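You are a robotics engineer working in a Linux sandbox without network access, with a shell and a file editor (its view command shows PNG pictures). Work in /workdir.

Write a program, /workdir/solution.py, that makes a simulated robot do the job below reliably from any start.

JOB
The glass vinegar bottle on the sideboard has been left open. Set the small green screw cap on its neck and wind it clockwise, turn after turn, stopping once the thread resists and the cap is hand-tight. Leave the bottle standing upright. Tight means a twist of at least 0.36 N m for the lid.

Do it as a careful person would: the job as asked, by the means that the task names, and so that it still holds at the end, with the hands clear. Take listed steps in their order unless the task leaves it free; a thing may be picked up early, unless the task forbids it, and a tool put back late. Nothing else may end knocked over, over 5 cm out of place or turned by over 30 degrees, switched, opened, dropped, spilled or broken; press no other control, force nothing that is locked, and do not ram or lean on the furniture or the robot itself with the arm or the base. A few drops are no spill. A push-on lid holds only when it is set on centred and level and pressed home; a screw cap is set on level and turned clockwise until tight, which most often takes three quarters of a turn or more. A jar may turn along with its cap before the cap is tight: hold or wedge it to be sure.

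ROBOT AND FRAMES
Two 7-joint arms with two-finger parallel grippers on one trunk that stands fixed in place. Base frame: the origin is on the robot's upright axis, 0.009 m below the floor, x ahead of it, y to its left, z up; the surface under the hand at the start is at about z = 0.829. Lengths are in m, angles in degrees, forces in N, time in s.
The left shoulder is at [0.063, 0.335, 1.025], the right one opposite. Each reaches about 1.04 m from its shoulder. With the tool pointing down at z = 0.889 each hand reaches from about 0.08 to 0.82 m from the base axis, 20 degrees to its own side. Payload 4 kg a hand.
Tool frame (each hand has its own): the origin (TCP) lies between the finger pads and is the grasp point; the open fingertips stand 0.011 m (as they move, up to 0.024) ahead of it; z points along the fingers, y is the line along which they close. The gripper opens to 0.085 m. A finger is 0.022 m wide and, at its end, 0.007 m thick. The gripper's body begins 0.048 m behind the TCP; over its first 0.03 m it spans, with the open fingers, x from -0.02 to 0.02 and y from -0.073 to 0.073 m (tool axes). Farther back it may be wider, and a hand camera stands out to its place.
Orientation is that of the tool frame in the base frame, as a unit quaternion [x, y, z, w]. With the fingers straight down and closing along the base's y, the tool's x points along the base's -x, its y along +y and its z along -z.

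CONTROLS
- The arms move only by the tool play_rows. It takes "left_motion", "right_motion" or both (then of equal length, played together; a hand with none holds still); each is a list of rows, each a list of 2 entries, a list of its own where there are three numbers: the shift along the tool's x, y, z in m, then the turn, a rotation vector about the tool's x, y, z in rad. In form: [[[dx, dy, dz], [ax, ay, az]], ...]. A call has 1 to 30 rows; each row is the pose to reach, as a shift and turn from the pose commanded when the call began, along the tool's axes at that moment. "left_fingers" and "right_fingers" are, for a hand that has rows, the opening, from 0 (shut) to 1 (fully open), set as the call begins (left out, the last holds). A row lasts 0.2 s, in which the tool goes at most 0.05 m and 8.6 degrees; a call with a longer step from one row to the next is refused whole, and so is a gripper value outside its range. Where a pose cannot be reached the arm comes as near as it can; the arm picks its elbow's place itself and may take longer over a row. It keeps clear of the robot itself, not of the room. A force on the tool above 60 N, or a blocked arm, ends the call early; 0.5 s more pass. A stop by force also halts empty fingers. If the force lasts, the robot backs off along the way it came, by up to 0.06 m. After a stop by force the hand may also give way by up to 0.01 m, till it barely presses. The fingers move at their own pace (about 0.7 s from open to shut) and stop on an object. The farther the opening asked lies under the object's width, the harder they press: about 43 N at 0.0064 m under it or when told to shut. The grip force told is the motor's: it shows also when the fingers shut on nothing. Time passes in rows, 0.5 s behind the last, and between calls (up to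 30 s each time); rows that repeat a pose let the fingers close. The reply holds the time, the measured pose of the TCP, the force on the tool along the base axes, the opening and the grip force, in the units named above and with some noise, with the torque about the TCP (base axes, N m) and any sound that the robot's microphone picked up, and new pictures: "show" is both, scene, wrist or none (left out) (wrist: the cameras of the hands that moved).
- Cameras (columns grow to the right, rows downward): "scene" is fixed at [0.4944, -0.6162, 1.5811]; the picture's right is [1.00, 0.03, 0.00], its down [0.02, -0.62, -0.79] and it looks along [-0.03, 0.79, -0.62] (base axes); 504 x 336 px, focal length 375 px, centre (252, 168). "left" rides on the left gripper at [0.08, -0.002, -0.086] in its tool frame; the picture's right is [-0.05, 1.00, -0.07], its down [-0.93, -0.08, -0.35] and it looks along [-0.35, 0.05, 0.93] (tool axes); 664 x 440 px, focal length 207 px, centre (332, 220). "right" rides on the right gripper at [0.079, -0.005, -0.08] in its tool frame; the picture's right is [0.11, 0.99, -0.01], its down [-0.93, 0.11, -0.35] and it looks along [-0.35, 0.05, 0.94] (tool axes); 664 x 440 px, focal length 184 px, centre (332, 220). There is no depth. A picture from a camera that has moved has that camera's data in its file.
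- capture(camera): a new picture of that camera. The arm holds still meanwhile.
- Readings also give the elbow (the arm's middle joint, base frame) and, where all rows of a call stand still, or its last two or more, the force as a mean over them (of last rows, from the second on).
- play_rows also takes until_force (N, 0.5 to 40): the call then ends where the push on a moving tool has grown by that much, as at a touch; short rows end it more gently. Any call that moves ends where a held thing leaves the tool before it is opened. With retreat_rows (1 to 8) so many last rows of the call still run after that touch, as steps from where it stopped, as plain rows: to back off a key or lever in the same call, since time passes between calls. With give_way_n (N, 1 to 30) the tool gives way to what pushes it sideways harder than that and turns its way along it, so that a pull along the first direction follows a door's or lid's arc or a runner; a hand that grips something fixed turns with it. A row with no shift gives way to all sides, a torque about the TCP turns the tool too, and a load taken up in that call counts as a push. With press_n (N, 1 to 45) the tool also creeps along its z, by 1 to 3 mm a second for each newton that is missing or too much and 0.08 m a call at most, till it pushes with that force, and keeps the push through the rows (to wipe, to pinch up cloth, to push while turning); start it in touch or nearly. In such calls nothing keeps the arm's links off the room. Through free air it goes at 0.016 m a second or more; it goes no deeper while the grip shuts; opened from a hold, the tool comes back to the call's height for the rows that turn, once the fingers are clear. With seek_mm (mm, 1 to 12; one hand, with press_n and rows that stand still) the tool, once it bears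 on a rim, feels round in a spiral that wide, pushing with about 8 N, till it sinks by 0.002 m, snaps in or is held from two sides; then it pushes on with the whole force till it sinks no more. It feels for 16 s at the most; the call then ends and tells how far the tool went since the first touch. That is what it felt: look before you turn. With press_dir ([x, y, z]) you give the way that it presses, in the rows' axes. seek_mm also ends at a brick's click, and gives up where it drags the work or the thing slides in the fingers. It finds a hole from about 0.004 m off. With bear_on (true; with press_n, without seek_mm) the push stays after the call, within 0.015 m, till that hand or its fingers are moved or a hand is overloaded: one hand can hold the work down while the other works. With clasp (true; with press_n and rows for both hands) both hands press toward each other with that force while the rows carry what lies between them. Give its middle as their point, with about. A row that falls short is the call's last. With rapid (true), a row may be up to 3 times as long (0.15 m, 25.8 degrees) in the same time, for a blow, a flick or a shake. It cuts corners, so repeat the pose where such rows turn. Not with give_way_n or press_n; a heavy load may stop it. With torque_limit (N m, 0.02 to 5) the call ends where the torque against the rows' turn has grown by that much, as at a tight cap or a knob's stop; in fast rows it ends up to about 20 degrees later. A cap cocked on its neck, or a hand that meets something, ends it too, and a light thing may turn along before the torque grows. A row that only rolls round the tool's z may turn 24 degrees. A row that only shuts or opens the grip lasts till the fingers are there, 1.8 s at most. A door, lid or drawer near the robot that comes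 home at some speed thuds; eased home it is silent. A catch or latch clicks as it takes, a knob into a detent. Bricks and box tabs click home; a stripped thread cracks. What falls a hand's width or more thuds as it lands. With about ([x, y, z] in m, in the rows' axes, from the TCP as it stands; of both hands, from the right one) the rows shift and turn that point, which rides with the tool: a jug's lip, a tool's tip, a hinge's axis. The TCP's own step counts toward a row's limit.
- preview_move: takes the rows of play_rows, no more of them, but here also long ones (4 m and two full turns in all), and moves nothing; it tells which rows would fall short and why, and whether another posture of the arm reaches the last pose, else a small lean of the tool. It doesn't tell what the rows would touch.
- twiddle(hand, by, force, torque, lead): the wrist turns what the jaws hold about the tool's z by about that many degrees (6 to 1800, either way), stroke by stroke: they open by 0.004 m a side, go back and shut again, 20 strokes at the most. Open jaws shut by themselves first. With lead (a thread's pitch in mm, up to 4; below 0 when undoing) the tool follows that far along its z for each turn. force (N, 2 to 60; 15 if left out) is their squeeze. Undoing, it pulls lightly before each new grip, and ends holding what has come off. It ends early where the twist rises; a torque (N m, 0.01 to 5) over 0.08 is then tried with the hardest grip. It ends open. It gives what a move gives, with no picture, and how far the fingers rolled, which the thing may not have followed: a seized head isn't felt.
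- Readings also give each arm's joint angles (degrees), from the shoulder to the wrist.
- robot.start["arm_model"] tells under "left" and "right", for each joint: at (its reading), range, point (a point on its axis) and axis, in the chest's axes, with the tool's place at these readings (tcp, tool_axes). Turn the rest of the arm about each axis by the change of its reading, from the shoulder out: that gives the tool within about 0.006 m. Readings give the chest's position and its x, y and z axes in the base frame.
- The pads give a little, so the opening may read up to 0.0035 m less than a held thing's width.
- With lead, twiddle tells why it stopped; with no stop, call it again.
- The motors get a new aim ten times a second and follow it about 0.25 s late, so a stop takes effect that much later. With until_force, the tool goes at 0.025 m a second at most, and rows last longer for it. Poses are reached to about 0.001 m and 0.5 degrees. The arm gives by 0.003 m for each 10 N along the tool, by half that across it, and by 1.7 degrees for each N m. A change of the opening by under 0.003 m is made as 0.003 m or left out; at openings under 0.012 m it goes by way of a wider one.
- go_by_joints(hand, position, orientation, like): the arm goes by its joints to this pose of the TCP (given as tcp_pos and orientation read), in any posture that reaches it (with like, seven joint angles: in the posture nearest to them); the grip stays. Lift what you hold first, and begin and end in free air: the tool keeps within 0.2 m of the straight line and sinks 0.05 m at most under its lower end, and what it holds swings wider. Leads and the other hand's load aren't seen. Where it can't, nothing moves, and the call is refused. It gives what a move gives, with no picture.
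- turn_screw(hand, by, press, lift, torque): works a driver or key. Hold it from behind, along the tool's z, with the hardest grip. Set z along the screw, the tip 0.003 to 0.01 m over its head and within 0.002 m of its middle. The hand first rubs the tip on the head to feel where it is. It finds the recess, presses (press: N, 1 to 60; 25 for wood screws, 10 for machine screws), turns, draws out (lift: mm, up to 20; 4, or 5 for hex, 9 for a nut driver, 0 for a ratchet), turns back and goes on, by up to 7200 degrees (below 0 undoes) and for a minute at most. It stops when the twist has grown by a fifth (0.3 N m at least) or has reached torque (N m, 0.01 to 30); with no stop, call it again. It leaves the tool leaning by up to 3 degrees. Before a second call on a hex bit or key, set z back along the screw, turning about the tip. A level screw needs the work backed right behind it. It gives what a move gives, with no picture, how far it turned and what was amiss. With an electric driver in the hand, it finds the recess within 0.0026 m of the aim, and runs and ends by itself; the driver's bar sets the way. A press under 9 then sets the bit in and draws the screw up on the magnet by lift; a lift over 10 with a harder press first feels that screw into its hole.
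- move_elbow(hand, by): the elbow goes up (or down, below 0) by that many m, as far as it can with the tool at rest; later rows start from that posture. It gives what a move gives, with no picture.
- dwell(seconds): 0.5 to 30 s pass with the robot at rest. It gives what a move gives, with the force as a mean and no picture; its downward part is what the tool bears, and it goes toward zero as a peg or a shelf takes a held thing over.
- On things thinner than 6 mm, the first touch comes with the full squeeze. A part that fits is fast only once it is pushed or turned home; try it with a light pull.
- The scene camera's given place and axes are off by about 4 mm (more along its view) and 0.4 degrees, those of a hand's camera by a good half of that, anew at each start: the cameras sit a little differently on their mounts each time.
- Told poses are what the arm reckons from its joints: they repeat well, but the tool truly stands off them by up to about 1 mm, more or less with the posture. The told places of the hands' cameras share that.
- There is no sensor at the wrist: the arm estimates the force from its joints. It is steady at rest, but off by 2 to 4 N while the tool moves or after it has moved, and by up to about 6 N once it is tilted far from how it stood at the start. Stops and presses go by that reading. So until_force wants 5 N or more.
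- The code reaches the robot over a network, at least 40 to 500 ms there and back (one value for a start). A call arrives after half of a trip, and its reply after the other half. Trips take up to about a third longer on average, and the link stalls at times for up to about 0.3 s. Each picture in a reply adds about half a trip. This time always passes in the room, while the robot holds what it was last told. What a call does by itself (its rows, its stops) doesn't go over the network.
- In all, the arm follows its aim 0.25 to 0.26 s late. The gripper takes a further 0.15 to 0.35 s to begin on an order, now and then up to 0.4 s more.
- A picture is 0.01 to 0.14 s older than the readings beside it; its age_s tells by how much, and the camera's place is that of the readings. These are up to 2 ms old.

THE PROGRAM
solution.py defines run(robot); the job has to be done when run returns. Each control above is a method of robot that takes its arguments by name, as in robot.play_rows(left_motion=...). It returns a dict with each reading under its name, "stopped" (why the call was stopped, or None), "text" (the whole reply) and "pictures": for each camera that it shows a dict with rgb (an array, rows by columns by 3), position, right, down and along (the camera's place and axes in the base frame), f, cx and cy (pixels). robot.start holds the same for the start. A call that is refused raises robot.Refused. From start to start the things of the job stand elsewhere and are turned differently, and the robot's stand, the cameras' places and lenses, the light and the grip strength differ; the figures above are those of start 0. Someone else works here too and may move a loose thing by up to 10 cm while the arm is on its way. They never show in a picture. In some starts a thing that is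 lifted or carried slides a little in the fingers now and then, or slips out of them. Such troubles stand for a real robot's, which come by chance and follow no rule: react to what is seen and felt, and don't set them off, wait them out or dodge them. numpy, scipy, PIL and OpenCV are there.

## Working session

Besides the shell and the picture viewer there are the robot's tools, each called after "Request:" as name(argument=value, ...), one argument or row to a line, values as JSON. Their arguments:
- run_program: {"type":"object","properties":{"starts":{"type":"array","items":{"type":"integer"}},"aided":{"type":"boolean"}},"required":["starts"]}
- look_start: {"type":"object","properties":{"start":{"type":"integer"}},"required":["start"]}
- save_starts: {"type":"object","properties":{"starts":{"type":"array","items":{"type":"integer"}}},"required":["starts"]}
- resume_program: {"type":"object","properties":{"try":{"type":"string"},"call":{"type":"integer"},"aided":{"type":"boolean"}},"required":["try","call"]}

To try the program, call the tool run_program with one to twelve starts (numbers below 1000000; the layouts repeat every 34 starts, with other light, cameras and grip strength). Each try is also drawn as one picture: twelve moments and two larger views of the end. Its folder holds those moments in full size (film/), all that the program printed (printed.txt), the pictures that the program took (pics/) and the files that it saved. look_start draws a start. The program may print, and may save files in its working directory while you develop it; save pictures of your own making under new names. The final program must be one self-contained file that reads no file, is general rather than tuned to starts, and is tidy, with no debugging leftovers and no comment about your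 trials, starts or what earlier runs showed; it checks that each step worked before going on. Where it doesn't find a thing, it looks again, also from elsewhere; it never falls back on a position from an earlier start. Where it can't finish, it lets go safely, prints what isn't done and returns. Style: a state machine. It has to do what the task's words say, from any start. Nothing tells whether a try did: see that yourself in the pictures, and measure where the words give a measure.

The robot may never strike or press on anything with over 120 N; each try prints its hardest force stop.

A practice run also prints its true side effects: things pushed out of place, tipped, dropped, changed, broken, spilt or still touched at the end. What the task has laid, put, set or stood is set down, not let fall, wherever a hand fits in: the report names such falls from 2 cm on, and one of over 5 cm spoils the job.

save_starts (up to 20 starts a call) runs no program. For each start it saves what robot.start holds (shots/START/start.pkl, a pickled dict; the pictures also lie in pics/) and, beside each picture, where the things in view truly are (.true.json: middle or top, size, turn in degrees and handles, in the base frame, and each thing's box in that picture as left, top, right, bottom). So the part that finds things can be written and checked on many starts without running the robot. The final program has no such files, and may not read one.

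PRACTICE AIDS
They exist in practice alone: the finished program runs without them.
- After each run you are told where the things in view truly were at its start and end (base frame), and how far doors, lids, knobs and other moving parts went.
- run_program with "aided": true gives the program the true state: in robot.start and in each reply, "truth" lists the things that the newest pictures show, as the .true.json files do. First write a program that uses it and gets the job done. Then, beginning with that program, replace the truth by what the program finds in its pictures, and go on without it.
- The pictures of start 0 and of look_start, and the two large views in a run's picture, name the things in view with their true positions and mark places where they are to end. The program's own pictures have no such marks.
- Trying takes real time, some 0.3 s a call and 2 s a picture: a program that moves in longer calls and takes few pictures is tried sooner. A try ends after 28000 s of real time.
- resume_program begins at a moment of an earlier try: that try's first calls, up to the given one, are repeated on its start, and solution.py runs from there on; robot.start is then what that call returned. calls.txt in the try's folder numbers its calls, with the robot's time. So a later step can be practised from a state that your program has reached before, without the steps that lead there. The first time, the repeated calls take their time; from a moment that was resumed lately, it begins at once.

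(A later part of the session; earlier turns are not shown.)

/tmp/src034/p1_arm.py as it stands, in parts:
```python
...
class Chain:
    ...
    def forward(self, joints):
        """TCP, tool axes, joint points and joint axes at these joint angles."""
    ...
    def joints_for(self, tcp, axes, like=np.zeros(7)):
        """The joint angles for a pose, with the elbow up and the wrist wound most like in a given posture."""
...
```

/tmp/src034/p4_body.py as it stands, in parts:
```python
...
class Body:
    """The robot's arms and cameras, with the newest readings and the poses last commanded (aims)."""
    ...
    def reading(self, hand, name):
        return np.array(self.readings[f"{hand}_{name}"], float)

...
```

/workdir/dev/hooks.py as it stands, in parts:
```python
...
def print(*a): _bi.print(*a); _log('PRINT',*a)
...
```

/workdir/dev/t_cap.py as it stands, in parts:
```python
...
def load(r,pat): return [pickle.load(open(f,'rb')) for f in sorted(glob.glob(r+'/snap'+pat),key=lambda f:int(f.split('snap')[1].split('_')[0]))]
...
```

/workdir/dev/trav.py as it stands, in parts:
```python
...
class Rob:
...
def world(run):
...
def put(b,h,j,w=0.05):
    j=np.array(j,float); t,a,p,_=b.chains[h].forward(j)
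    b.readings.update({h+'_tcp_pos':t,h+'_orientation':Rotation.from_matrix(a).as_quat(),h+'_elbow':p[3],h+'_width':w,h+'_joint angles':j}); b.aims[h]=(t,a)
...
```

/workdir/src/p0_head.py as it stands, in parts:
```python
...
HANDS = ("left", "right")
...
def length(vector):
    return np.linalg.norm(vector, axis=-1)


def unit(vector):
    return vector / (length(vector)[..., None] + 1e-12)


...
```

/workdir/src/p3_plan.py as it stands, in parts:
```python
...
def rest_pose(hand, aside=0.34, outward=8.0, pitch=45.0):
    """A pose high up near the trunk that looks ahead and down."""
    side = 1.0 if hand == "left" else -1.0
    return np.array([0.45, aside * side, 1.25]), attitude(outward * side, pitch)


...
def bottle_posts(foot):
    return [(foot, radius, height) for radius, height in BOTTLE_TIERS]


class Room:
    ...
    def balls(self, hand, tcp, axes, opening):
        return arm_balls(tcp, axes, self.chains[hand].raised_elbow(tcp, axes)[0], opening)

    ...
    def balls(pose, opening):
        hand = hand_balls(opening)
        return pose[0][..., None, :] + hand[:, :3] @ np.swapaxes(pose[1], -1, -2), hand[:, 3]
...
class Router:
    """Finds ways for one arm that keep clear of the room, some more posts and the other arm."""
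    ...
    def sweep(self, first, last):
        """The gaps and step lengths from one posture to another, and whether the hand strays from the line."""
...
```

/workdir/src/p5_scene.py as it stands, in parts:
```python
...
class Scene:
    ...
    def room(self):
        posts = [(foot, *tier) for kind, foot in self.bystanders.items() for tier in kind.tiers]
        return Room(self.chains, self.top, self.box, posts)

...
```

```bash
cd /workdir; cat src/p3_plan.py src/p5_scene.py
```

```text
# ---------------------------------------------------------------- planning

CAP_OPENING = 0.05
HEADINGS, ALL_ROUND = np.arange(-110.0, 111.0, 5.0), np.arange(-180.0, 180.0, 10.0)
MOST_ASKEW = 160.0  # between hand and arm; the wrist does not roll a full half turn
CAP_PITCHES = np.array([30.0, 37.0, 45.0, 55.0, 65.0, 75.0])
BOTTLE_GRIPS = np.array([(20.0, 0.075), (20.0, 0.095), (20.0, 0.115), (10.0, 0.095), (10.0, 0.115)])
MOVE_PITCHES = [*zip(CAP_PITCHES, CAP_PITCHES), (30.0, 119.0)]  # the last pair tips the cap a quarter turn forward
SQUARE_AXES = np.r_[np.eye(3), -np.eye(3)]  # how the cap may lie before a hand that is to take it
MOST_MOVES = 4
STROKE_STEPS = 9
SURVEY_STANCES = ((0.143, -8.0, 45.0), (0.1, -25.0, 52.0), (0.27, 30.0, 52.0))
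STAND_OFF, LOOKOUT_HEIGHT, CRUISE_HEIGHT = 0.08, 0.17, 0.31
LEAST_ROOM, FAIR_ROOM, AMPLE_ROOM, TRAVEL_ROOM = 0.004, 0.016, 0.03, 0.06
MOST_OVERLAP = 0.012  # the balls and posts are drawn about this much too large
BOTTLE_TIERS = ((BOTTLE_RADIUS, 0.15), (0.024, 0.178), (0.017, 0.24))
CHANCE = np.random.default_rng(0)

Grip = namedtuple("Grip", "hand heading pitch height", defaults=[0.0])
Work = namedtuple("Work", "room pick hold stroke")
Shift = namedtuple("Shift", "room take target leave")
CapMove = namedtuple("CapMove", "take target leave")


def cap_pose(foot, heading, pitch):
    """The pose that has the lowest corners of the pads on the sides of a cap, just above its foot."""
    corner = finger_tip(2 * CAP_RADIUS) * np.cos(np.radians(pitch)) - PAD_WIDTH / 2 * np.sin(np.radians(pitch))
    height, back = pad_depth(2 * CAP_RADIUS, pitch) + 0.0018, np.maximum(corner - 0.002, -0.003)
    return foot + height[..., None] * UP - back[..., None] * level(heading), attitude(heading, pitch)


def cap_approach(pose):
    """The poses from which the hand looks at the cap on its way to a grip."""
    return shifted(backed(pose, 0.05), 0.04 * UP), shifted(pose, 0.034 * UP)


def bottle_pose(foot, heading, pitch, height):
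    return foot + np.asarray(height)[..., None] * UP, attitude(heading, pitch)


def rest_pose(hand, aside=0.34, outward=8.0, pitch=45.0):
    """A pose high up near the trunk that looks ahead and down."""
    side = 1.0 if hand == "left" else -1.0
    return np.array([0.45, aside * side, 1.25]), attitude(outward * side, pitch)


def survey_pose(hand, count):
    return rest_pose(hand, *SURVEY_STANCES[count % len(SURVEY_STANCES)])


def lookout_pose(foot, grip):
    """The pose short of the bottle from which the hand that is to take it sees all of it."""
    return backed(bottle_pose(foot, grip.heading, grip.pitch, LOOKOUT_HEIGHT), STAND_OFF)


def gap_between(centres, radii, other_centres, other_radii):
    """The least gap between sets of balls and one other set."""
    return (length(centres[..., None, :] - other_centres) - other_radii - radii[:, None]).min((-1, -2))


def post_distance(points, foot, radius, height):
    aside, above = length((points - foot)[..., :2]) - radius, points[..., 2] - foot[2] - height
    return np.hypot(np.maximum(aside, 0), np.maximum(above, 0)) + np.minimum(np.maximum(aside, above), 0)


def bottle_posts(foot):
    return [(foot, radius, height) for radius, height in BOTTLE_TIERS]


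class Room:
    """The sideboard's top, the walls at it and the things on it that are to be left alone."""

    def __init__(self, chains, top, box, posts):
        self.chains, self.top, self.box, self.posts = chains, top, box, posts
        self.walls = []
        for quarter, gap in enumerate((0.04, 0.005, 0.04, 0.005)):
            outward = level(top.heading + 90 * quarter)
            edge = top.centre @ outward + top.size[quarter % 2] / 2
            if all(chain.shoulder @ outward < edge - 0.1 for chain in chains.values()):
                self.walls.append((outward, edge + gap))

    def clearance(self, centres, radii, posts=()):
        """The least gap between a set of balls and the surroundings; fingers may touch the top."""
        gaps = [edge - centres @ outward for outward, edge in self.walls]
        gaps += [post_distance(centres, *post) for post in [*self.posts, *posts]]
        gaps.append(centres[..., 2] - self.top.centre[2] + AMPLE_ROOM)
        if self.box is not None:
            aside, above = self.box.outside(centres), centres[..., 2] - self.box.centre[2]
            gaps.append(np.where((aside > 0) & (above > 0), np.hypot(aside, above), np.maximum(aside, above)))
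        return (np.min(gaps, 0) - radii).min(-1)

    def balls(self, hand, tcp, axes, opening):
        return arm_balls(tcp, axes, self.chains[hand].raised_elbow(tcp, axes)[0], opening)

    def leeway(self, hand, tcp, axes, opening, posts=(), approach=()):
        """The room (gap or spare reach) that poses leave, also when shifted by each approach offset."""
        least = np.inf
        for offset in (0.0, *approach):
            elbow, spare = self.chains[hand].raised_elbow(tcp + offset, axes)
            gap = self.clearance(*arm_balls(tcp + offset, axes, elbow, opening), posts)
            least = np.minimum(least, np.minimum(gap, spare + 0.01))
        return least

    def bottle_leeway(self, hand, foot):
        """The room for taking the bottle, by grip and heading."""
        tcp, axes = bottle_pose(foot, HEADINGS, BOTTLE_GRIPS[:, :1], BOTTLE_GRIPS[:, 1:])
        return self.leeway(hand, tcp, axes, FULL_OPENING, approach=[-back * axes[..., 2] for back in (0.04, 0.08)])

    def pick_leeway(self, hand, cap_foot, bottle_foot, headings=HEADINGS, pitches=CAP_PITCHES[:, None]):
        """The room for picking up the cap, by pitch and heading; fingers may touch the box if it lies there."""
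        on_box = cap_foot[..., 2:] > self.top.centre[2] + BOX_HEIGHT / 2
        tcp, axes = cap_pose(cap_foot + on_box * AMPLE_ROOM * UP, headings, pitches)
        approach = [pose[0] - tcp for pose in cap_approach((tcp, axes))]
        return self.leeway(hand, tcp, axes, CAP_OPENING, bottle_posts(bottle_foot), approach)


def gaps_between_hands():
    """The gap between holding and winding hand, by bottle grip, cap pitch and difference of headings."""
    def balls(pose, opening):
        hand = hand_balls(opening)
        return pose[0][..., None, :] + hand[:, :3] @ np.swapaxes(pose[1], -1, -2), hand[:, 3]
    low, low_radii = balls(bottle_pose(np.zeros(3), 0.0, *BOTTLE_GRIPS.T), 2 * BOTTLE_RADIUS)
    high, high_radii = balls(cap_pose(0.219 * UP, HEADINGS - HEADINGS[0], CAP_PITCHES[:, None]), CAP_OPENING)
    gaps = length(low[:, None, None, :, None] - high[None, :, :, None]) - low_radii[:, None] - high_radii
    return gaps.min((-1, -2))


HAND_GAPS = gaps_between_hands()


def merit(*rooms):
    """Ranks choices by their tightest room first, and by the other rooms next."""
    rooms = np.minimum(np.broadcast_arrays(*rooms), AMPLE_ROOM)
    return rooms.min(0) + 0.2 * rooms.mean(0)


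def slant(room, hand, foot):
    """A small cost, by heading, for hands that point askew to their arm."""
    return 3e-5 * np.abs(HEADINGS - heading_of(foot - room.chains[hand].shoulder))


def plan_work(room, bottle_foot, cap_foot=None, held=None):
    """The best way to cap a bottle at this foot. The cap lies at cap_foot, is held, or sits on the neck."""
    best, index = (-np.inf, None), np.arange(len(HEADINGS))
    for winder in (held.hand,) if held else HANDS:
        holder = OTHER[winder]
        hold = room.bottle_leeway(holder, bottle_foot)
        tcp, axes = cap_pose(bottle_foot + BOTTLE_HEIGHT * UP, HEADINGS, CAP_PITCHES[:, None])
        wind = room.leeway(winder, tcp, axes, CAP_OPENING)
        pick = np.ones_like(wind) if cap_foot is None else room.pick_leeway(winder, cap_foot, bottle_foot)
        if held:
            pick[CAP_PITCHES != held.pitch] = -1.0
        apart = (index[:, None] - index) * (1 if winder == "left" else -1)
        between = np.where(apart >= 0, HAND_GAPS[:, :, np.abs(apart)], -1.0)
        free = np.minimum(between, wind[:, None])  # by grip, pitch, holding heading, winding heading
        stroke = np.lib.stride_tricks.sliding_window_view(free, STROKE_STEPS + 1, -1).min(-1)
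        rooms = np.broadcast_arrays(stroke, hold[:, None, :, None], pick.max(-1)[:, None, None])
        value = (merit(*rooms) - 1e-4 * np.abs(CAP_PITCHES - 55)[:, None, None]
                 - slant(room, holder, bottle_foot)[:, None]
                 - slant(room, winder, bottle_foot)[STROKE_STEPS // 2:][:stroke.shape[-1]])
        choice = grip, pitch, heading, first = np.unravel_index(value.argmax(), value.shape)
        if value[choice] > best[0]:
            lying = bottle_foot if cap_foot is None else cap_foot
            pick_heading = HEADINGS[(merit(pick[pitch]) - slant(room, winder, lying)).argmax()]
            best = (value[choice], Work(min(each[choice] for each in rooms),
                                        Grip(winder, pick_heading, CAP_PITCHES[pitch]),
                                        Grip(holder, HEADINGS[heading], *BOTTLE_GRIPS[grip]),
                                        (HEADINGS[first + STROKE_STEPS], HEADINGS[first])))
    return best[1]


def plan_shift(room, source, target, cap_foot=None, turn=None):
    """The best way to move the bottle straight along the top, if asked with a given turn."""
    line = np.linspace(source, target, 16)[1:] + 0.01 * UP
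    posts = [] if cap_foot is None else [(cap_foot, CAP_RADIUS, CAP_HEIGHT)]
    lane = room.clearance(line[:, None] + 0.025 * UP, BOTTLE_RADIUS)
    lane = min([lane.min() if lane.argmin() not in (0, len(line) - 1) else max(lane.min(), FAIR_ROOM)]
               + [post_distance(line, *post).min() - BOTTLE_RADIUS for post in posts])
    best, index = (-np.inf, None), np.arange(len(HEADINGS))
    turns = HEADINGS - HEADINGS[:, None]
    for hand in HANDS:
        take, leave = room.bottle_leeway(hand, source), room.bottle_leeway(hand, target)
        midway = room.bottle_leeway(hand, (source + target) / 2)[:, (index[:, None] + index) // 2]
        rooms = np.broadcast_arrays(take[:, :, None], leave[:, None], midway, lane)
        cost = 2e-5 * np.abs(turns) if turn is None else 1e-3 * np.maximum(np.abs(turns - turn) - 10, 0)
        value = merit(*rooms) - cost - slant(room, hand, source)[:, None] - slant(room, hand, target)
        value += 0.02 * BOTTLE_GRIPS[:, 1, None, None]
        choice = grip, first, last = np.unravel_index(value.argmax(), value.shape)
        if value[choice] > best[0]:
            best = (value[choice], Shift(min(each[choice] for each in rooms),
                                         Grip(hand, HEADINGS[first], *BOTTLE_GRIPS[grip]),
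                                         target, Grip(hand, HEADINGS[last], *BOTTLE_GRIPS[grip])))
    return best[1]


def plan_better_place(room, bottle_foot, cap_foot):
    """The shift of the bottle after which the hands have the most room to cap it, or None."""
    spots = room.top.spots(0.06, 0.03)
    reach = np.max([length((spots - chain.shoulder)[:, :2]) for chain in room.chains.values()], 0)
    spots = spots[(reach < 1.01) & (room.clearance(spots[:, None] + 0.05 * UP, BOTTLE_RADIUS) > AMPLE_ROOM)]
    best = (-np.inf, None)
    for spot in sorted(spots, key=lambda spot: length(spot - bottle_foot)):
        toll = 0.02 * length(spot - bottle_foot)
        if 0.025 - toll < best[0]:
            break
        shift = plan_shift(room, bottle_foot, spot, cap_foot)
        if shift.room - toll > best[0]:
            least = min(shift.room, plan_work(room, spot, cap_foot).room, 0.025)
            best = max(best, (least - toll, shift._replace(room=least)), key=lambda entry: entry[0])
    return best[1]


def plan_wait(room, work, foot):
    """The pose over the top in which the winding hand waits while the other comes to the bottle."""
    headings, backs = np.linspace(*work.stroke, 4), np.array([0.04, 0.08, 0.12, 0.16])[:, None]
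    rises = np.array([0.04, 0.08, 0.12])[:, None, None]
    feet = foot + (BOTTLE_HEIGHT + rises[..., None]) * UP - backs[..., None] * level(headings)
    tcp, axes = cap_pose(feet, headings, work.pick.pitch)
    centres, radii = room.balls(work.pick.hand, tcp, axes, CAP_OPENING)
    others = room.balls(work.hold.hand, *lookout_pose(foot, work.hold), FULL_OPENING)
    value = merit(room.leeway(work.pick.hand, tcp, axes, CAP_OPENING) / 2, gap_between(centres, radii, *others) / 2)
    value -= 0.02 * (backs + rises) + 0.1 * np.maximum(room.top.outside(feet) + 0.1, 0)
    choice = np.unravel_index(value.argmax(), value.shape)
    return tcp[choice], axes[choice[-1]]


def plan_cap_rest(room, grip, near, bottle_foot):
    """A free foot near a given one, and the heading, for laying down a cap that is carried in this grip."""
    spots = room.top.spots(0.08, 0.03)
    spots = spots[np.argsort(length(spots - near))[:120], None]
    rooms = room.leeway(grip.hand, *cap_pose(spots, HEADINGS, grip.pitch), CAP_OPENING, bottle_posts(bottle_foot))
    value = merit(rooms) - 0.02 * length(spots - near) - 3e-5 * np.abs(HEADINGS - grip.heading)
    spot, heading = np.unravel_index(value.argmax(), value.shape)
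    return spots[spot, 0], HEADINGS[heading]


def grip_tolls(room, hand, pitch, spots, bottle_foot):
    """What tight or askew grips on the cap cost, counted in moves, by spot and heading."""
    rooms = room.pick_leeway(hand, spots[:, None], bottle_foot, ALL_ROUND, pitch)
    tolls = np.interp(rooms, (-MOST_OVERLAP, LEAST_ROOM, FAIR_ROOM, AMPLE_ROOM), (10.0, 1.2, 0.3, 0.0), left=np.inf)
    askew = np.abs(wrapped(ALL_ROUND - heading_of(spots[:, None] - room.chains[hand].shoulder)))
    return np.where(askew < MOST_ASKEW, tolls + 1e-3 * askew, np.inf)


def plan_cap_move(room, cap_foot, axis, bottle_foot):
    """The first of the fewest moves that leave the cap open end down where the hands get at it, or None."""
    spots = room.top.spots(0.08, 0.04)
    spots = np.r_[[cap_foot], spots[np.argsort(length(spots - cap_foot))[:100]]]
    tolls = {(hand, pitch): grip_tolls(room, hand, pitch, spots, bottle_foot)
             for hand in HANDS for _, pitch in MOVE_PITCHES}
    detours = np.r_[np.inf, length(spots[1:] - cap_foot) + 3 * np.maximum(room.top.outside(spots[1:]) + 0.15, 0)]
    to_come = np.full((len(CAP_AXES), len(spots)), np.inf)  # the least cost known, by how and where the cap lies
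    to_come[0] = np.mean([np.minimum(toll.min(-1), 2) for toll in tolls.values()], 0)
    mismatch = np.interp(CAP_AXES @ axis, (0.96, 1.0), (0.8, 0.0), left=np.inf)
    best = (np.inf, None)
    for _, hand, pitches, square in product(range(MOST_MOVES), HANDS, MOVE_PITCHES, SQUARE_AXES):
        held = square @ attitude(0.0, pitches[0])
        before, after = ((attitude(ALL_ROUND, pitch) @ held @ CAP_AXES.T).argmax(-1) for pitch in pitches)
        leave = tolls[hand, pitches[1]] + detours[:, None] + to_come[after].T
        take = tolls[hand, pitches[0]] + 1 + leave.min()
        np.minimum.at(to_come, before, take.T)
        now = take[0] + mismatch[before]
        if now.min() < best[0]:
            spot, last = np.unravel_index(leave.argmin(), leave.shape)
            best = (now.min(), CapMove(Grip(hand, ALL_ROUND[now.argmin()], pitches[0]),
                                       spots[spot], Grip(hand, ALL_ROUND[last], pitches[1])))
    return best[1]


def plan_viewpoint(room, place):
    """The hand, and its pose above all the things, from which a place on the top is seen best."""
    distances, best = np.arange(0.12, 0.7, 0.04)[:, None], (-np.inf, None)
    tcp = np.r_[place[:2], room.top.centre[2] + 0.32] - distances[..., None] * level(HEADINGS)
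    axes = attitude(HEADINGS, np.full_like(distances, 45.0))
    for hand in HANDS:
        parked = room.balls(OTHER[hand], *rest_pose(OTHER[hand]), FULL_OPENING)
        between = gap_between(*room.balls(hand, tcp, axes, FULL_OPENING), *parked)
        least = np.minimum(room.leeway(hand, tcp, axes, FULL_OPENING), between)
        value = merit(least - AMPLE_ROOM) - 0.02 * distances - slant(room, hand, place)
        choice = np.unravel_index(value.argmax(), value.shape)
        best = max(best, (value[choice], (hand, (tcp[choice], axes[choice]))), key=lambda entry: entry[0])
    return best[1]


class Router:
    """Finds ways for one arm that keep clear of the room, some more posts and the other arm."""

    def __init__(self, room, posts, hand, opening, other_arm):
        self.room, self.posts, self.hand, self.opening, self.other_arm = room, posts, hand, opening, other_arm
        self.chain, self.floor = room.chains[hand], room.top.centre[2]

    def sweep(self, first, last):
        """The gaps and step lengths from one posture to another, and whether the hand strays from the line."""
        postures = np.linspace(first, last, int(length(last - first) / 3) + 3)
        tcp, axes, points, _ = map(np.array, zip(*map(self.chain.forward, postures)))
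        centres, radii = arm_balls(tcp, axes, points[:, 3], self.opening)
        gaps = (self.room.clearance(centres, radii, self.posts), gap_between(centres, radii, *self.other_arm),
                (centres[..., 2] - radii).min(-1) - self.floor)
        aside = length(np.cross(tcp - tcp[0], unit(tcp[-1] - tcp[0])))
        strays = aside.max() > 0.18 or tcp[:, 2].min() < tcp[[0, -1], 2].min() - 0.04
        return np.min(gaps, 0), length(np.diff(centres, axis=0)).max(-1), strays

    def cost(self, first, last, least):
        gaps, steps, strays = self.sweep(first, last)
        toll = 1 + 40 * np.maximum(1 - gaps / TRAVEL_ROOM, 0) ** 3 + 2e4 * np.maximum(least - gaps, 0)
        return 0.03 + strays + steps @ (toll[1:] + toll[:-1]) / 2

    def stops_over(self, posture):
        """Postures with the hand raised and drawn back."""
        pose = self.chain.forward(posture)[:2]
        rise = max(self.floor + CRUISE_HEIGHT - pose[0][2], 0.06)
        stops = [shifted(pose, part * rise * UP - back * level(tool_heading(pose[1])))
                 for part, back in ((0.5, 0), (1, 0), (0.5, 0.06), (1, 0.1), (1.5, 0.05))]
        return [self.chain.joints_for(*stop, posture) for stop in stops if self.chain.raised_elbow(*stop)[1] > 0]

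    def stops_along(self, first, last):
        """Postures with the hand a little above its straight way from one posture to another."""
        ends = [shifted(self.chain.forward(posture), TRAVEL_ROOM * UP) for posture in (first, last)]
        stops = [(partway(*ends, part), first + part * (last - first)) for part in np.linspace(0, 1, 5)]
        return [self.chain.joints_for(*stop, like) for stop, like in stops if self.chain.raised_elbow(*stop)[1] > 0]

    def stops_among(self, postures, count=20):
        """Free postures, scattered by chance among the given ones."""
        starts, ends = CHANCE.choice(postures, (2, 10 * count))
        drawn = starts + CHANCE.random(starts.shape) * (ends - starts) + CHANCE.normal(0, 12, starts.shape)
        drawn = np.clip(drawn, *(0.9 * self.chain.limits.T))
        return [joints for joints in drawn if self.sweep(joints, joints)[0][0] > AMPLE_ROOM][:count]

    def cheapest(self, postures, least):
        """The cheapest chain of postures that leads from the first of them to the second."""
        costs = [[self.cost(first, last, least) if i < j else 0 for j, last in enumerate(postures)]
                 for i, first in enumerate(postures)]
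        after, way = dijkstra(np.array(costs), directed=False, indices=1, return_predecessors=True)[1], [0]
        while way[-1] != 1:
            way.append(after[way[-1]])
        return [postures[index] for index in way]

    def way(self, first, last):
        """The postures to go through, after the first and up to the last."""
        gaps, _, strays = self.sweep(first, last)
        if not strays and gaps.min() > min(gaps[0], gaps[-1], TRAVEL_ROOM) - 0.003 and gaps[-1] > -MOST_OVERLAP:
            return [last]
        least = min(gaps[0], max(gaps[-1], -MOST_OVERLAP), FAIR_ROOM)
        postures = [first, last, self.chain.joints_for(*rest_pose(self.hand)),
                    *self.stops_over(first), *self.stops_over(last), *self.stops_along(first, last)]
        for _ in range(2):
            way = self.cheapest(postures, least)
            if min(self.sweep(*leg)[0].min() for leg in zip(way, way[1:])) > min(least - 0.005, 0):
                return way[1:]
            postures += self.stops_among(postures)
        raise Setback(f"there is no free way for the {self.hand} arm")


# ---------------------------------------------------------------- what is where

Bystander = namedtuple("Bystander", "score least tiers")
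BYSTANDERS = (Bystander(water_bottle_score, 0.25, ((0.033, 0.165), (0.02, 0.22))),
              Bystander(spray_bottle_score, 0.25, ((0.09, 0.23),)),
              Bystander(bowl_score, 0.3, ((BOWL_RADIUS, BOWL_HEIGHT),)))
CAP_SEEN, BOTTLE_SEEN, COLLAR_SEEN, TOP_SEEN, BOX_SEEN = 0.35, 0.22, 0.12, 0.35, 0.2
MOVED = 0.012
ON_SIDE_DOUBT = 1.7  # among so many ways to lie on its side, one may fit well by chance
STEEP = np.sin(np.radians(60))  # in flatter views a cap on its side has the outline of an upright one


def showing_cap(views, centre):
    return [view for view in views if cap_score([view], centre[None])[0] > 0.25]


class Scene:
    """Where the sideboard and the feet of the things on it are, as far as they have been seen."""

    def __init__(self, chains):
        self.chains = chains
        self.top = self.box = self.bottle = self.cap = None
        self.cap_axis, self.cap_doubts = UP, 0.0  # how the cap lies, and what speaks against each of CAP_AXES
        self.bystanders = {}
        self.touched = self.capped = False

    @property
    def height(self):
        return self.top.centre[2]

    def room(self):
        posts = [(foot, *tier) for kind, foot in self.bystanders.items() for tier in kind.tiers]
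        return Room(self.chains, self.top, self.box, posts)

    def read(self, views):
        """Look for everything on the whole top; tell what is missing, if anything is."""
        if not self.touched and not self.find_top(views):
            return "the sideboard with the cap on it"
        for kind in BYSTANDERS:
            foot, score = locate(kind.score, views, self.top.spots(0.025, 0.01))
            if score > kind.least:
                self.bystanders[kind] = foot
        spots = self.top.spots(0.025, 0.005)
        bare = locate(open_bottle_score, views, spots)
        capped = locate(capped_bottle_score, views, spots) if self.capped else (None, 0.0)
        if max(bare[1], capped[1]) < BOTTLE_SEEN:
            return "the upright vinegar bottle"
        self.capped = capped[1] > bare[1]
        self.bottle = capped[0] if self.capped else bare[0]
        return None if self.capped or self.find_loose_cap(views) or self.glimpse_cap(views) else "the cap"

    def find_loose_cap(self, views):
        """Find the cap on the top or, where it may have fallen, on the box."""
        best, searches = CAP_SEEN, [(self.top, views)]
        if self.box:
            searches = [(self.top, [view.without(self.box.corners(BOX_HEIGHT)) for view in views]), (self.box, views)]
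        for slab, showing in searches:
            cap, score = find_cap(showing, [slab.centre[2]])
            if score > best and slab.outside(cap) < 0.01:
                best = score
                self.place_cap(np.r_[cap[:2], slab.centre[2]], self.cap_axis)
        return best > CAP_SEEN

    def glimpse_cap(self, views):
        """Find a cap whose colour is lost in glare in most views, by any one view less the bottle's green label."""
        bottle = Slab(self.bottle + BOTTLE_HEIGHT * UP, 0.0, (2 * BOTTLE_RADIUS,) * 2).corners(BOTTLE_HEIGHT)
        return any(self.find_loose_cap([view.without(bottle)]) for view in reversed(views))

    def find_top(self, views):
        """Find the top, whose height the cap gives away, and the box on it."""
        cap, score = find_cap(views, np.arange(*TOP_HEIGHTS, 0.004))
        if score < CAP_SEEN or len(showing_cap(views, cap)) < 2:
            return False
        foot = fit_cap(showing_cap(views, cap), cap, ANY_WAY)[0] - CAP_HEIGHT / 2 * UP
        top, score = find_slab(views, foot, TOP_SIZE, reach=1.3, turn_step=1, dark=1.0)
        if score < TOP_SEEN:
            return False
        box, score = find_slab(views, top.centre + BOX_HEIGHT * UP, BOX_SIZE, reach=0.8, turn_step=2, dark=0.0)
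        self.top, self.cap, self.box = top, foot, box if score > BOX_SEEN else None
        return True

    def touch(self, height):
        """Take over the top's height as it was felt."""
        rise, self.touched = (height - self.height) * UP, True
        self.top, self.box = (slab and slab._replace(centre=slab.centre + rise) for slab in (self.top, self.box))
        self.cap, self.bottle = self.cap + rise, self.bottle + rise

    def follow_bottle(self, views):
        """Find the bottle anew near its place, and tell whether it has been moved."""
        spots = self.top.spots(0.02, 0.003)
        spots = spots[length(spots - self.bottle) < 0.15]
        foot, score = locate(capped_bottle_score if self.capped else open_bottle_score, views, spots)
        if score < BOTTLE_SEEN:
            raise Setback(f"the {'capped' if self.capped else 'open'} bottle is not to be seen where it stood")
        moved, self.bottle = length(foot - self.bottle) > MOVED, foot
        return moved

    def place_cap(self, foot, axis):
        """Note that the cap has come to lie anew."""
        self.cap, self.cap_axis, self.cap_doubts = foot, axis, 0.0

    def follow_cap(self, view):
        """Find the lying cap anew in a close view, and tell whether it lies otherwise than was thought."""
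        before, axis_before = self.cap, self.cap_axis
        cap, score = find_cap([view], [before[2]])
        if score < CAP_SEEN or length(cap - before) > 0.15:
            raise Setback("the cap is not to be seen where it lay")
        if unit(view.origin - cap)[2] > STEEP:
            self.cap_doubts += lie_misfits(view, cap, before[2]) ** 2 * np.where(CAP_AXES[:, 2], 1.0, ON_SIDE_DOUBT)
            self.cap_axis = CAP_AXES[self.cap_doubts.argmin()]
            cap = view.at_height(view.pixels(cap), cap_middle(before, self.cap_axis)[2])
            cap, misfit = fit_cap([view], cap, SIDEWAYS, self.cap_axis)
            if misfit > CAP_MISFIT:
                raise Setback("what lies there is not shaped like the cap")
        self.cap = np.r_[cap[:2], before[2]]
        return length(self.cap - before) > MOVED or self.cap_axis @ axis_before < 0.96
```

```bash
cd /workdir/dev; cat trav.py; cat > t8.py <<'E'
from trav import *
import numpy as np
E
cat hooks.py | head -120; cat flip.py
```

```text
import sys,re,glob
from lib import *
class Rob:
    class Refused(Exception): pass
def world(run):
    d='/workdir/runs/'+run; r=Rob(); r.start=pickle.load(open(d+'/start.pkl','rb')); L=open(d+'/log.txt').read()
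    b=Body(r); sc=Scene(b.chains)
    S=re.findall(r'find_slab (\[.*\]) (\S+)',L)
    sc.top=Slab(np.array(eval(S[-2][0])),float(S[-2][1]),TOP_SIZE); sc.box=Slab(np.array(eval(S[-1][0])),float(S[-1][1]),BOX_SIZE)
    for k in BYSTANDERS:
        m=re.findall(k.score.__name__+r' n\d+ (\[[^]]*\]) score (\S+)',L)[-1]
        if float(m[1])>k.least: sc.bystanders[k]=np.array(eval(m[0]))
    sc.bottle=np.array(eval(re.findall(r'open_bottle_score n\d+ (\[[^]]*\])',L)[-1]))
    return b,sc
def put(b,h,j,w=0.05):
    j=np.array(j,float); t,a,p,_=b.chains[h].forward(j)
    b.readings.update({h+'_tcp_pos':t,h+'_orientation':Rotation.from_matrix(a).as_quat(),h+'_elbow':p[3],h+'_width':w,h+'_joint angles':j}); b.aims[h]=(t,a)
if __name__=='__main__':
    b,sc=world('027_start109'); room=sc.room()
    put(b,'right',b.chains['right'].joints_for(*rest_pose('right')),.085); put(b,'left',[69,66,-3,53,-123,-92,54])
    c,r=b.balls('left'); print(room.clearance(c,r),gap_between(c,r,*b.balls('right')),(c[:,2]-r).min()-sc.height)
    ch=b.chains['left']; now=b.reading('left','joint angles'); pose=b.pose('left')
    print(ch.joints_before([rest_pose('left')],now).round())
    rise=sc.height+.31-pose[0][2]
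    for part,back in ((0.5, 0), (1, 0), (0.5, 0.06), (1, 0.1), (1.5, 0.05)):
        st=shifted(pose,part*rise*UP-back*level(tool_heading(pose[1]))); j=ch.joints_for(*st,now); t,a,p,_=ch.forward(j); c,r=arm_balls(t,a,p[3],.05)
        print(j.round(),'%.3f %.3f %.3f'%(ch.raised_elbow(*st)[1],room.clearance(c,r),gap_between(c,r,*b.balls('right'))))


# ---- dev hooks (not part of the final program)
import pickle as _pk, time as _tm, traceback as _tb, builtins as _bi
_LOG=open('log.txt','w'); _N=[0]; _CN=[0]; _T={}; _JOB=[None]
def _log(*a): _bi.print(*a,file=_LOG); _LOG.flush()
def print(*a): _bi.print(*a); _log('PRINT',*a)
def _r(x,n=1): return np.round(np.asarray(x,float),n).tolist()
def _name(t):
    n=t['name']
    if n=='lid': return 'cap' if abs(min(t['size'])-0.018)<0.0025 else 'bluecap'
    return {'condiment bottle':'bottle','cereal bowl':'bowl','water bottle':'water_bottle','small spray bottle':'spray_bottle','shoe box':'box'}.get(n,n)
def _take(r):
    for t in r.get('truth') or []:
        if 'size' in t:
            n=_name(t)
            if n in _T and n not in('cap',) and 'socks' not in n and length(np.subtract(t['centre'],_T[n]['centre']))>0.004: _log('   TRUTH moved',n,_T[n]['centre'],'->',t['centre'],'tilt',t.get('tilt'))
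            _T[n]=t
def _err(n,p,dz=0):
    if n not in _T or p is None: return '?'
    t=np.r_[_T[n]['centre'][:2],_T[n]['foot_top_z'][0] if not dz else _T[n]['centre'][2]]
    return _r(1000*(p-t))
_call=Body.call
def _c(s,control,**k):
    t=_tm.process_time()
    try: r=_call(s,control,**k)
    except Setback as e: _log('   REFUSED',e); raise
    finally: _CN[0]+=1
    _take(r)
    if control=='capture':
        c=k['camera']; f=f'snap{_N[0]:02d}_{c}_{_JOB[0].statename}.pkl'; _N[0]+=1
        _pk.dump({'pic':r['pictures'][c],'truth':dict(_T),'state':{a:b for a,b in s.readings.items() if a not in('pictures','truth')}},open(f,'wb'))
        _log('  #%d'%_CN[0],f,*([_T['cap']['centre'],'tilt',_T['cap'].get('tilt'),'yaw',_T['cap'].get('yaw')] if 'cap' in _T else []))
    elif control!='dwell':
        h=k.get('hand') or ('left' if 'left_motion' in k else 'right'); p,R=s.pose(h); e=s.chains[h].raised_elbow(p,R)
        _log('  #%d t%.0f'%(_CN[0],s.readings['time_s']),h[0].upper(),len(k.get(h+'_motion',[])),{a:(round(b,2) if isinstance(b,float) else b) for a,b in k.items() if 'motion' not in a and a not in('press_dir','hand','position','orientation','like')} or '',_r(p,4),'hd %.1f p %.1f'%(tool_heading(R),-np.degrees(np.arcsin(np.clip(R[2,2],-1,1)))),'w %.1f'%(1000*s.reading(h,'width')),'F',_r(s.reading(h,'wrist_force')),'elb %.0f sp %.0f'%(1000*length(e[0]-s.reading(h,'elbow')),1000*e[1]),s.reading(h,'joint angles').round().astype(int).tolist(),*(['like',np.round(k['like']).astype(int).tolist()] if 'like' in k and np.abs(k['like']-s.reading(h,'joint angles')).max()>5 else []))
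    if control!='capture':
        x=[l for l in r['text'].split('\n') if l.strip() and not l.startswith(('left_','right_','chest','time_s','left joints','right joints','truth','head pan'))]
        if x or r.get('stopped'): _log('   TEXT',r.get('stopped'),x)
    return r
Body.call=_c
def _wrapstate(n):
    f=getattr(Job,n)
    def g(s):
        s.statename=n; _JOB[0]=s; t=_tm.process_time(); _log('STATE',n,'#%d'%_CN[0])
        _pk.dump({k:(v if k!='scene' else None) for k,v in s.__dict__.items() if k in()},open('/dev/null','wb'))
        try: return f(s)
        finally: _log('  cpu %.1f'%(_tm.process_time()-t))
    setattr(Job,n,g)
for _s in State:
    if hasattr(Job,_s.name.lower()): _wrapstate(_s.name.lower())
def _wrap(name,say,owner=None):
    f=getattr(owner,name) if owner else globals()[name]
    def g(*a,**k):
        r=f(*a,**k)
        try: _log('  >',name,say(r,*a,**k))
        except Exception as e: _log('  > hook error',name,e)
        return r
    setattr(owner,name,g) if owner else globals().__setitem__(name,g)
def _g(x): return '%s%d/%d/%d'%(x.hand[0].upper(),x.heading,x.pitch,x.height*1000)
def _w(x): return 'room %.0f pick %s hold %s stroke %d..%d'%(x.room*1000,_g(x.pick),_g(x.hold),*x.stroke)
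def _sh(x): return x and 'room %.0f %s -> %s %s'%(getattr(x,'room',0)*1000,_g(x.take),_g(x.leave),_r(x.target,3))
_wrap('locate',lambda r,sc,v,sp,*a,**k:'%s n%d %s score %.2f err %s'%(sc.__name__,len(v),_r(r[0],4),r[1],_err({'collar':'bottle','capped_bottle':'bottle','open_bottle':'bottle'}.get(sc.__name__[:-6],sc.__name__[:-6]),r[0])))
_wrap('find_cap',lambda r,v,*a,**k:'n%d %s score %.2f err %s'%(len(v),r[0] is not None and _r(r[0],4),r[1],_err('cap',r[0],1)))
_wrap('see_cap',lambda r,*a:'%s err %s'%(_r(r,4),_err('cap',r,1)),Job)
_wrap('find_slab',lambda r,*a,**k:'%s %.0f score %.2f'%(_r(r[0].centre,3),r[0].heading,r[1]))
_wrap('plan_better_place',lambda r,*a,**k:_sh(r))
_wrap('plan',lambda r,s:str(r)+' '+_w(s.work),Job)
_wrap('stroke',lambda r,s,*a,**k:'%s turned %.0f'%(_r(r,2),s.turned),Job)
_wrap('camera_error',lambda r,*a:'%s %.2f'%(_r(1000*r[0]),r[1]))
_wrap('follow_cap',lambda r,s,v:'%s axis %s err %s'%(r,_r(s.cap_axis,2),_err('cap',s.cap,1)[:2]),Scene)
_wrap('plan_cap_move',lambda r,*a:_sh(r))
_wrap('touch_down',lambda r,s,h,p:'%.4f (%.1f under)'%(r,1000*(p[0][2]-r)),Body)
_wrap('touch',lambda r,s,h:'err %.1f'%(1000*(h-_T['bottle']['foot_top_z'][0])),Scene)
_run=run
def run(robot):
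    _take(robot.start); _pk.dump({k:v for k,v in robot.start.items()},open('start.pkl','wb'))
    try: _run(robot)
    except Exception: _log(_tb.format_exc()); raise
    _log('END',{n:(t['centre'],t.get('tilt'),t.get('yaw')) for n,t in _T.items() if n in('cap','bottle')})

# Make the program take the cap for upturned until its first or second tipping, so that it has to right it again.
_FL=[True]; _fc=Scene.follow_cap
def _fc2(s,v):
    if _FL[0]: s.cap_axis=-s.cap_axis
    try: return _fc(s,v)
    finally:
        if _FL[0]: s.cap_axis=-s.cap_axis
Scene.follow_cap=_fc2
_sd=Job.set_cap_down; _MC=[0]
def _sd2(s,*a):
    _MC[0]+=1
    if _MC[0]==2 and _FL[0]: _FL[0]=False; s.scene.cap_axis=UP; _log('FLIP OFF')
    return _sd(s,*a)
Job.set_cap_down=_sd2
_ns=Job.note_setback
def _ns2(s,*a):
    _FL[0]=False
    return _ns(s,*a)
Job.note_setback=_ns2
```

```bash
cd /workdir/dev; cat > t8.py <<'E'
from trav import *
b,sc=world('045_start208'); sc.bottle=np.array([0.4962,0.5797,0.8182]); room=sc.room()
put(b,'right',b.chains['right'].joints_for(*rest_pose('right')),.085)
a=np.array([-7,13,3,82,23,94,-111.]); z=np.array([-72,40,3,85,140,-103,-36.])
R=Router(room,bottle_posts(sc.bottle),'left',.05,b.balls('right'))
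g,s,st=R.sweep(a,z); print(st,(g*1000).round())
ch=b.chains['left']
T=np.array([ch.forward(j)[0] for j in np.linspace(a,z,20)]); print(T.round(3))
print(length(np.cross(T-T[0],unit(T[-1]-T[0]))).round(3))
E
python3 t8.py; cd ..; sed -n 95,104p runs/045_start208/calls.txt | cut -c1-400; ls runs/045_start208 runs/045_start208/film | head -80
```

```text
True [ 86.  74.  65.  59.  56.  56.  59.  64.  69.  72.  77.  84.  93. 100.
 107. 115. 119. 122. 126. 130. 128. 122. 117. 112. 106. 102.  97.  92.
  88.  83.  78.  73.  69.  64.  60.  56.  52.  49.  46.  44.  41.  39.
  38.  37.  36.  36.  36.  37.  38.  39.  41.  44.  47.  51.  55.  60.
  65.  70.  74.  78.  83.  89.  95.  95.  88.  82.  78.  74.  71.  65.
  61.  57.  48.  41.  38.  37.  38.  43.  50.  52.  53.  57.  64.  72.
  82.  94.]
[[0.396 0.509 1.127]
 [0.436 0.57  1.127]
 [0.472 0.63  1.135]
 [0.505 0.684 1.149]
 [0.535 0.731 1.165]
 [0.563 0.769 1.182]
 [0.59  0.798 1.195]
 [0.613 0.817 1.204]
 [0.633 0.828 1.205]
 [0.648 0.83  1.198]
 [0.657 0.825 1.182]
 [0.658 0.814 1.16 ]
 [0.649 0.797 1.132]
 [0.63  0.775 1.101]
 [0.601 0.75  1.069]
 [0.562 0.721 1.041]
 [0.514 0.691 1.019]
 [0.46  0.66  1.005]
 [0.4   0.631 1.002]
 [0.339 0.604 1.011]]
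[0.    0.07  0.137 0.201 0.259 0.309 0.351 0.382 0.402 0.412 0.41  0.398
 0.376 0.344 0.302 0.252 0.196 0.134 0.068 0.   ]
95 238.4 s play_rows
96 240.8 s play_rows
97 243.3 s go_by_joints
98 245.0 s go_by_joints
99 256.8 s go_by_joints
100 258.6 s go_by_joints
101 258.8 s capture
102 260.5 s play_rows
103 260.7 s capture
104 262.9 s play_rows
runs/045_start208:
calls.txt
film
film.png
log.txt
pics
printed.txt
snap00_right_rest.pkl
snap01_right_rest.pkl
snap02_left_rest.pkl
snap03_left_rest.pkl
snap04_left_rest.pkl
snap05_left_rest.pkl
snap06_left_pick_cap.pkl
snap07_right_move_cap.pkl
snap08_right_move_cap.pkl
snap09_left_move_cap.pkl
snap10_left_move_cap.pkl
snap11_left_pick_cap.pkl
snap12_left_move_cap.pkl
snap13_left_move_cap.pkl
snap14_left_move_cap.pkl
snap15_left_move_cap.pkl
snap16_left_pick_cap.pkl
snap17_left_pick_cap.pkl
snap18_right_hold_bottle.pkl
snap19_scene_rest.pkl
snap20_right_rest.pkl
snap21_right_rest.pkl
snap22_left_rest.pkl
snap23_left_rest.pkl
snap24_right_rest.pkl
snap25_left_rest.pkl
snap26_left_rest.pkl
snap27_left_rest.pkl
snap28_right_rest.pkl
snap29_scene_rest.pkl
snap30_right_rest.pkl
snap31_right_rest.pkl
snap32_left_rest.pkl
snap33_left_rest.pkl
snap34_right_rest.pkl
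snap35_left_rest.pkl
snap36_scene_rest.pkl
snap37_left_rest.pkl
snap38_left_rest.pkl
snap39_right_rest.pkl
snap40_right_rest.pkl
snap41_right_rest.pkl
snap42_left_rest.pkl
snap43_scene_rest.pkl
snap44_left_rest.pkl
snap45_left_rest.pkl
snap46_right_rest.pkl
snap47_right_rest.pkl
snap48_right_rest.pkl
snap49_left_rest.pkl
snap50_left_rest.pkl
snap51_left_rest.pkl
snap52_right_rest.pkl
snap53_scene_rest.pkl
snap54_left_rest.pkl
snap55_left_rest.pkl
snap56_right_rest.pkl
snap57_right_rest.pkl
snap58_right_rest.pkl
snap59_left_rest.pkl
snap60_scene_rest.pkl
snap61_right_rest.pkl
snap62_right_rest.pkl
snap63_left_rest.pkl
snap64_left_rest.pkl
snap65_right_rest.pkl
snap66_left_rest.pkl
snap67_scene_rest.pkl
snap68_right_rest.pkl
snap69_right_rest.pkl
snap70_left_rest.pkl
snap71_left_rest.pkl
snap72_right_rest.pkl
```

```bash
cd /workdir/dev; cat > t9.py <<'E'
from trav import *
import os
rows=[]
for d in sorted(glob.glob('/workdir/runs/0[234]*_start*')):
    if not os.path.exists(d+'/log.txt') or not os.path.exists(d+'/start.pkl'): continue
    run=os.path.basename(d)
    if int(run[:3])<27: continue
    r=Rob(); r.start=pickle.load(open(d+'/start.pkl','rb'))
    if 'arm_model' not in r.start: continue
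    b=Body(r); last={h[0].upper():b.reading(h,'joint angles') for h in HANDS}
    T={int(l.split()[0])+1:float(l.split()[1]) for l in open(d+'/calls.txt') if l[0].isdigit()}
    prevswing=None; refused=False
    for l in open(d+'/log.txt'):
        if 'REFUSED go_by' in l: refused=True
        m=re.match(r'  #(\d+) t\d+ ([LR]) (\d+) .* sp -?\d+ (\[[^]]*\])',l)
        if not m:
            if l.startswith('STATE'): prevswing=None
            continue
        n,h,k,j=int(m[1]),m[2],int(m[3]),np.array(eval(m[4]),float)
        if k==0:
            ch=b.chains['left' if h=='L' else 'right']
            P=np.array([ch.forward(q)[0] for q in np.linspace(last[h],j,25)])
            u=unit(P[-1]-P[0]); s=np.clip((P-P[0])@u,0,length(P[-1]-P[0]))
            rows.append((run,n,np.abs(j-last[h]).max(),T.get(n,0)-T.get(n-1,0),prevswing==(n-1,h),length(np.cross(P-P[0],u)).max(),length(P-P[0]-s[:,None]*u).max(),P[[0,-1],2].min()-P[:,2].min(),length(np.diff(P,axis=0)).sum(),np.abs(j-last[h])))
            prevswing=(n,h)
        last[h]=j
pickle.dump(rows,open('/tmp/rows.pkl','wb'))
print(len(rows),len({r[0] for r in rows}))
for r in rows:
    if r[6]>0.185 or r[7]>0.045: print(r[0],r[1],'d%.0f t%.1f'%r[2:4],r[4],'line %.2f seg %.2f sink %.3f'%r[5:8])
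E
time python3 t9.py; grep -c "REFUSED go_by" ../runs/0[34]*/log.txt | grep -v ":0" | tr '\n' ' '
```

```text
2877 58
028_start129 19 d134 t1.7 False line 0.17 seg 0.19 sink 0.026
028_start129 56 d114 t7.5 False line 0.21 seg 0.21 sink 0.000
028_start129 95 d133 t10.1 False line 0.27 seg 0.27 sink 0.000
028_start129 153 d113 t0.3 True line 0.20 seg 0.20 sink 0.000
028_start129 210 d113 t1.1 True line 0.20 seg 0.20 sink 0.000
028_start129 236 d113 t0.3 True line 0.20 seg 0.20 sink 0.000
028_start129 249 d115 t0.3 False line 0.21 seg 0.21 sink 0.000
028_start129 426 d105 t1.7 True line 0.20 seg 0.20 sink 0.000
029_start114 78 d118 t8.1 True line 0.12 seg 0.20 sink 0.000
029_start114 83 d118 t7.4 True line 0.12 seg 0.19 sink 0.000
029_start124 75 d279 t16.9 False line 0.29 seg 0.45 sink 0.000
029_start124 88 d250 t13.4 True line 0.21 seg 0.37 sink 0.000
029_start124 109 d129 t7.9 True line 0.30 seg 0.30 sink 0.000
029_start124 117 d181 t10.3 False line 0.22 seg 0.22 sink 0.000
029_start124 140 d189 t10.8 False line 0.28 seg 0.28 sink 0.000
030_start125 22 d119 t1.4 False line 0.28 seg 0.28 sink 0.000
030_start125 92 d216 t1.8 False line 0.26 seg 0.26 sink 0.000
030_start131 30 d157 t2.0 True line 0.28 seg 0.28 sink 0.014
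030_start131 215 d133 t1.4 False line 0.22 seg 0.22 sink 0.000
032_start140 168 d84 t4.7 False line 0.19 seg 0.19 sink 0.000
033_start147 45 d244 t2.6 True line 0.41 seg 0.41 sink 0.000
033_start147 195 d87 t5.6 False line 0.21 seg 0.21 sink 0.000
033_start147 197 d125 t7.4 False line 0.20 seg 0.20 sink 0.000
033_start152 53 d168 t2.0 True line 0.34 seg 0.34 sink 0.013
033_start152 213 d80 t2.1 False line 0.23 seg 0.23 sink 0.000
033_start152 215 d142 t1.4 False line 0.26 seg 0.26 sink 0.000
033_start152 234 d123 t2.9 True line 0.20 seg 0.20 sink 0.000
033_start162 57 d119 t7.1 False line 0.21 seg 0.21 sink 0.000
033_start165 45 d153 t2.1 True line 0.24 seg 0.24 sink 0.016
033_start165 187 d86 t1.5 True line 0.19 seg 0.19 sink 0.000
033_start165 189 d128 t1.3 False line 0.21 seg 0.21 sink 0.000
043_start211 20 d117 t1.5 False line 0.27 seg 0.27 sink 0.000
043_start211 127 d121 t8.1 False line 0.27 seg 0.27 sink 0.000
043_start211 148 d120 t8.5 False line 0.28 seg 0.28 sink 0.001
043_start211 199 d117 t0.2 False line 0.26 seg 0.26 sink 0.000
043_start211 251 d117 t1.6 False line 0.27 seg 0.27 sink 0.000
043_start211 292 d146 t1.7 True line 0.21 seg 0.24 sink 0.019
043_start211 305 d135 t0.2 False line 0.25 seg 0.25 sink 0.000
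043_start211 358 d114 t2.4 False line 0.23 seg 0.23 sink 0.000
043_start211 372 d110 t1.3 False line 0.21 seg 0.21 sink 0.000
043_start223 20 d131 t1.8 False line 0.32 seg 0.32 sink 0.000
043_start223 40 d124 t7.8 False line 0.27 seg 0.27 sink 0.000
043_start223 62 d115 t7.4 False line 0.24 seg 0.24 sink 0.000
043_start229 22 d120 t1.3 False line 0.28 seg 0.28 sink 0.000
043_start229 171 d128 t8.2 False line 0.30 seg 0.30 sink 0.000
043_start229 268 d126 t1.5 True line 0.25 seg 0.25 sink 0.001
043_start229 279 d136 t3.1 False line 0.26 seg 0.26 sink 0.000
044_start223 20 d131 t1.8 False line 0.31 seg 0.31 sink 0.000
044_start223 40 d122 t7.8 False line 0.26 seg 0.26 sink 0.000
044_start223 64 d163 t9.5 True line 0.13 seg 0.21 sink 0.030
044_start229 22 d120 t1.4 False line 0.28 seg 0.28 sink 0.000
044_start229 65 d181 t12.7 True line 0.44 seg 0.44 sink 0.079
044_start229 88 d111 t0.1 False line 0.19 seg 0.19 sink 0.000
044_start229 98 d107 t0.1 False line 0.19 seg 0.19 sink 0.000
044_start229 129 d139 t0.1 True line 0.33 seg 0.33 sink 0.000
045_start208 53 d117 t0.9 False line 0.23 seg 0.23 sink 0.000
045_start208 100 d197 t11.8 True line 0.41 seg 0.41 sink 0.008
045_start220 53 d168 t2.5 True line 0.34 seg 0.34 sink 0.013
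045_start220 295 d143 t1.5 False line 0.27 seg 0.27 sink 0.000
045_start226 141 d132 t0.3 False line 0.31 seg 0.31 sink 0.000
045_start226 143 d132 t1.6 False line 0.31 seg 0.31 sink 0.000
045_start238 22 d116 t1.6 False line 0.25 seg 0.25 sink 0.000
045_start244 22 d113 t1.4 False line 0.22 seg 0.22 sink 0.000
045_start244 39 d114 t1.8 False line 0.23 seg 0.23 sink 0.000
../runs/030_start125/log.txt:4 ../runs/031_start130/log.txt:1 ../runs/032_start128/log.txt:1 ../runs/032_start140/log.txt:1 ../runs/033_start147/log.txt:1 ../runs/033_start162/log.txt:1 ../runs/043_start211/log.txt:8 ../runs/043_start217/log.txt:1 ../runs/043_start223/log.txt:4 ../runs/043_start229/log.txt:4 ../runs/043_start235/log.txt:1 ../runs/044_start205/log.txt:2 ../runs/044_start211/log.txt:1 ../runs/044_start223/log.txt:3 ../runs/044_start229/log.txt:2 ../runs/044_start241/log.txt:2 ../runs/044_start247/log.txt:3 ../runs/045_start208/log.txt:2 ../runs/045_start214/log.txt:3 ../runs/045_start226/log.txt:3 ../runs/045_start232/log.txt:3 ../runs/045_start238/log.txt:1 ../runs/045_start250/log.txt:4 
real	0m5.421s
user	0m5.212s
sys	0m0.090s
```

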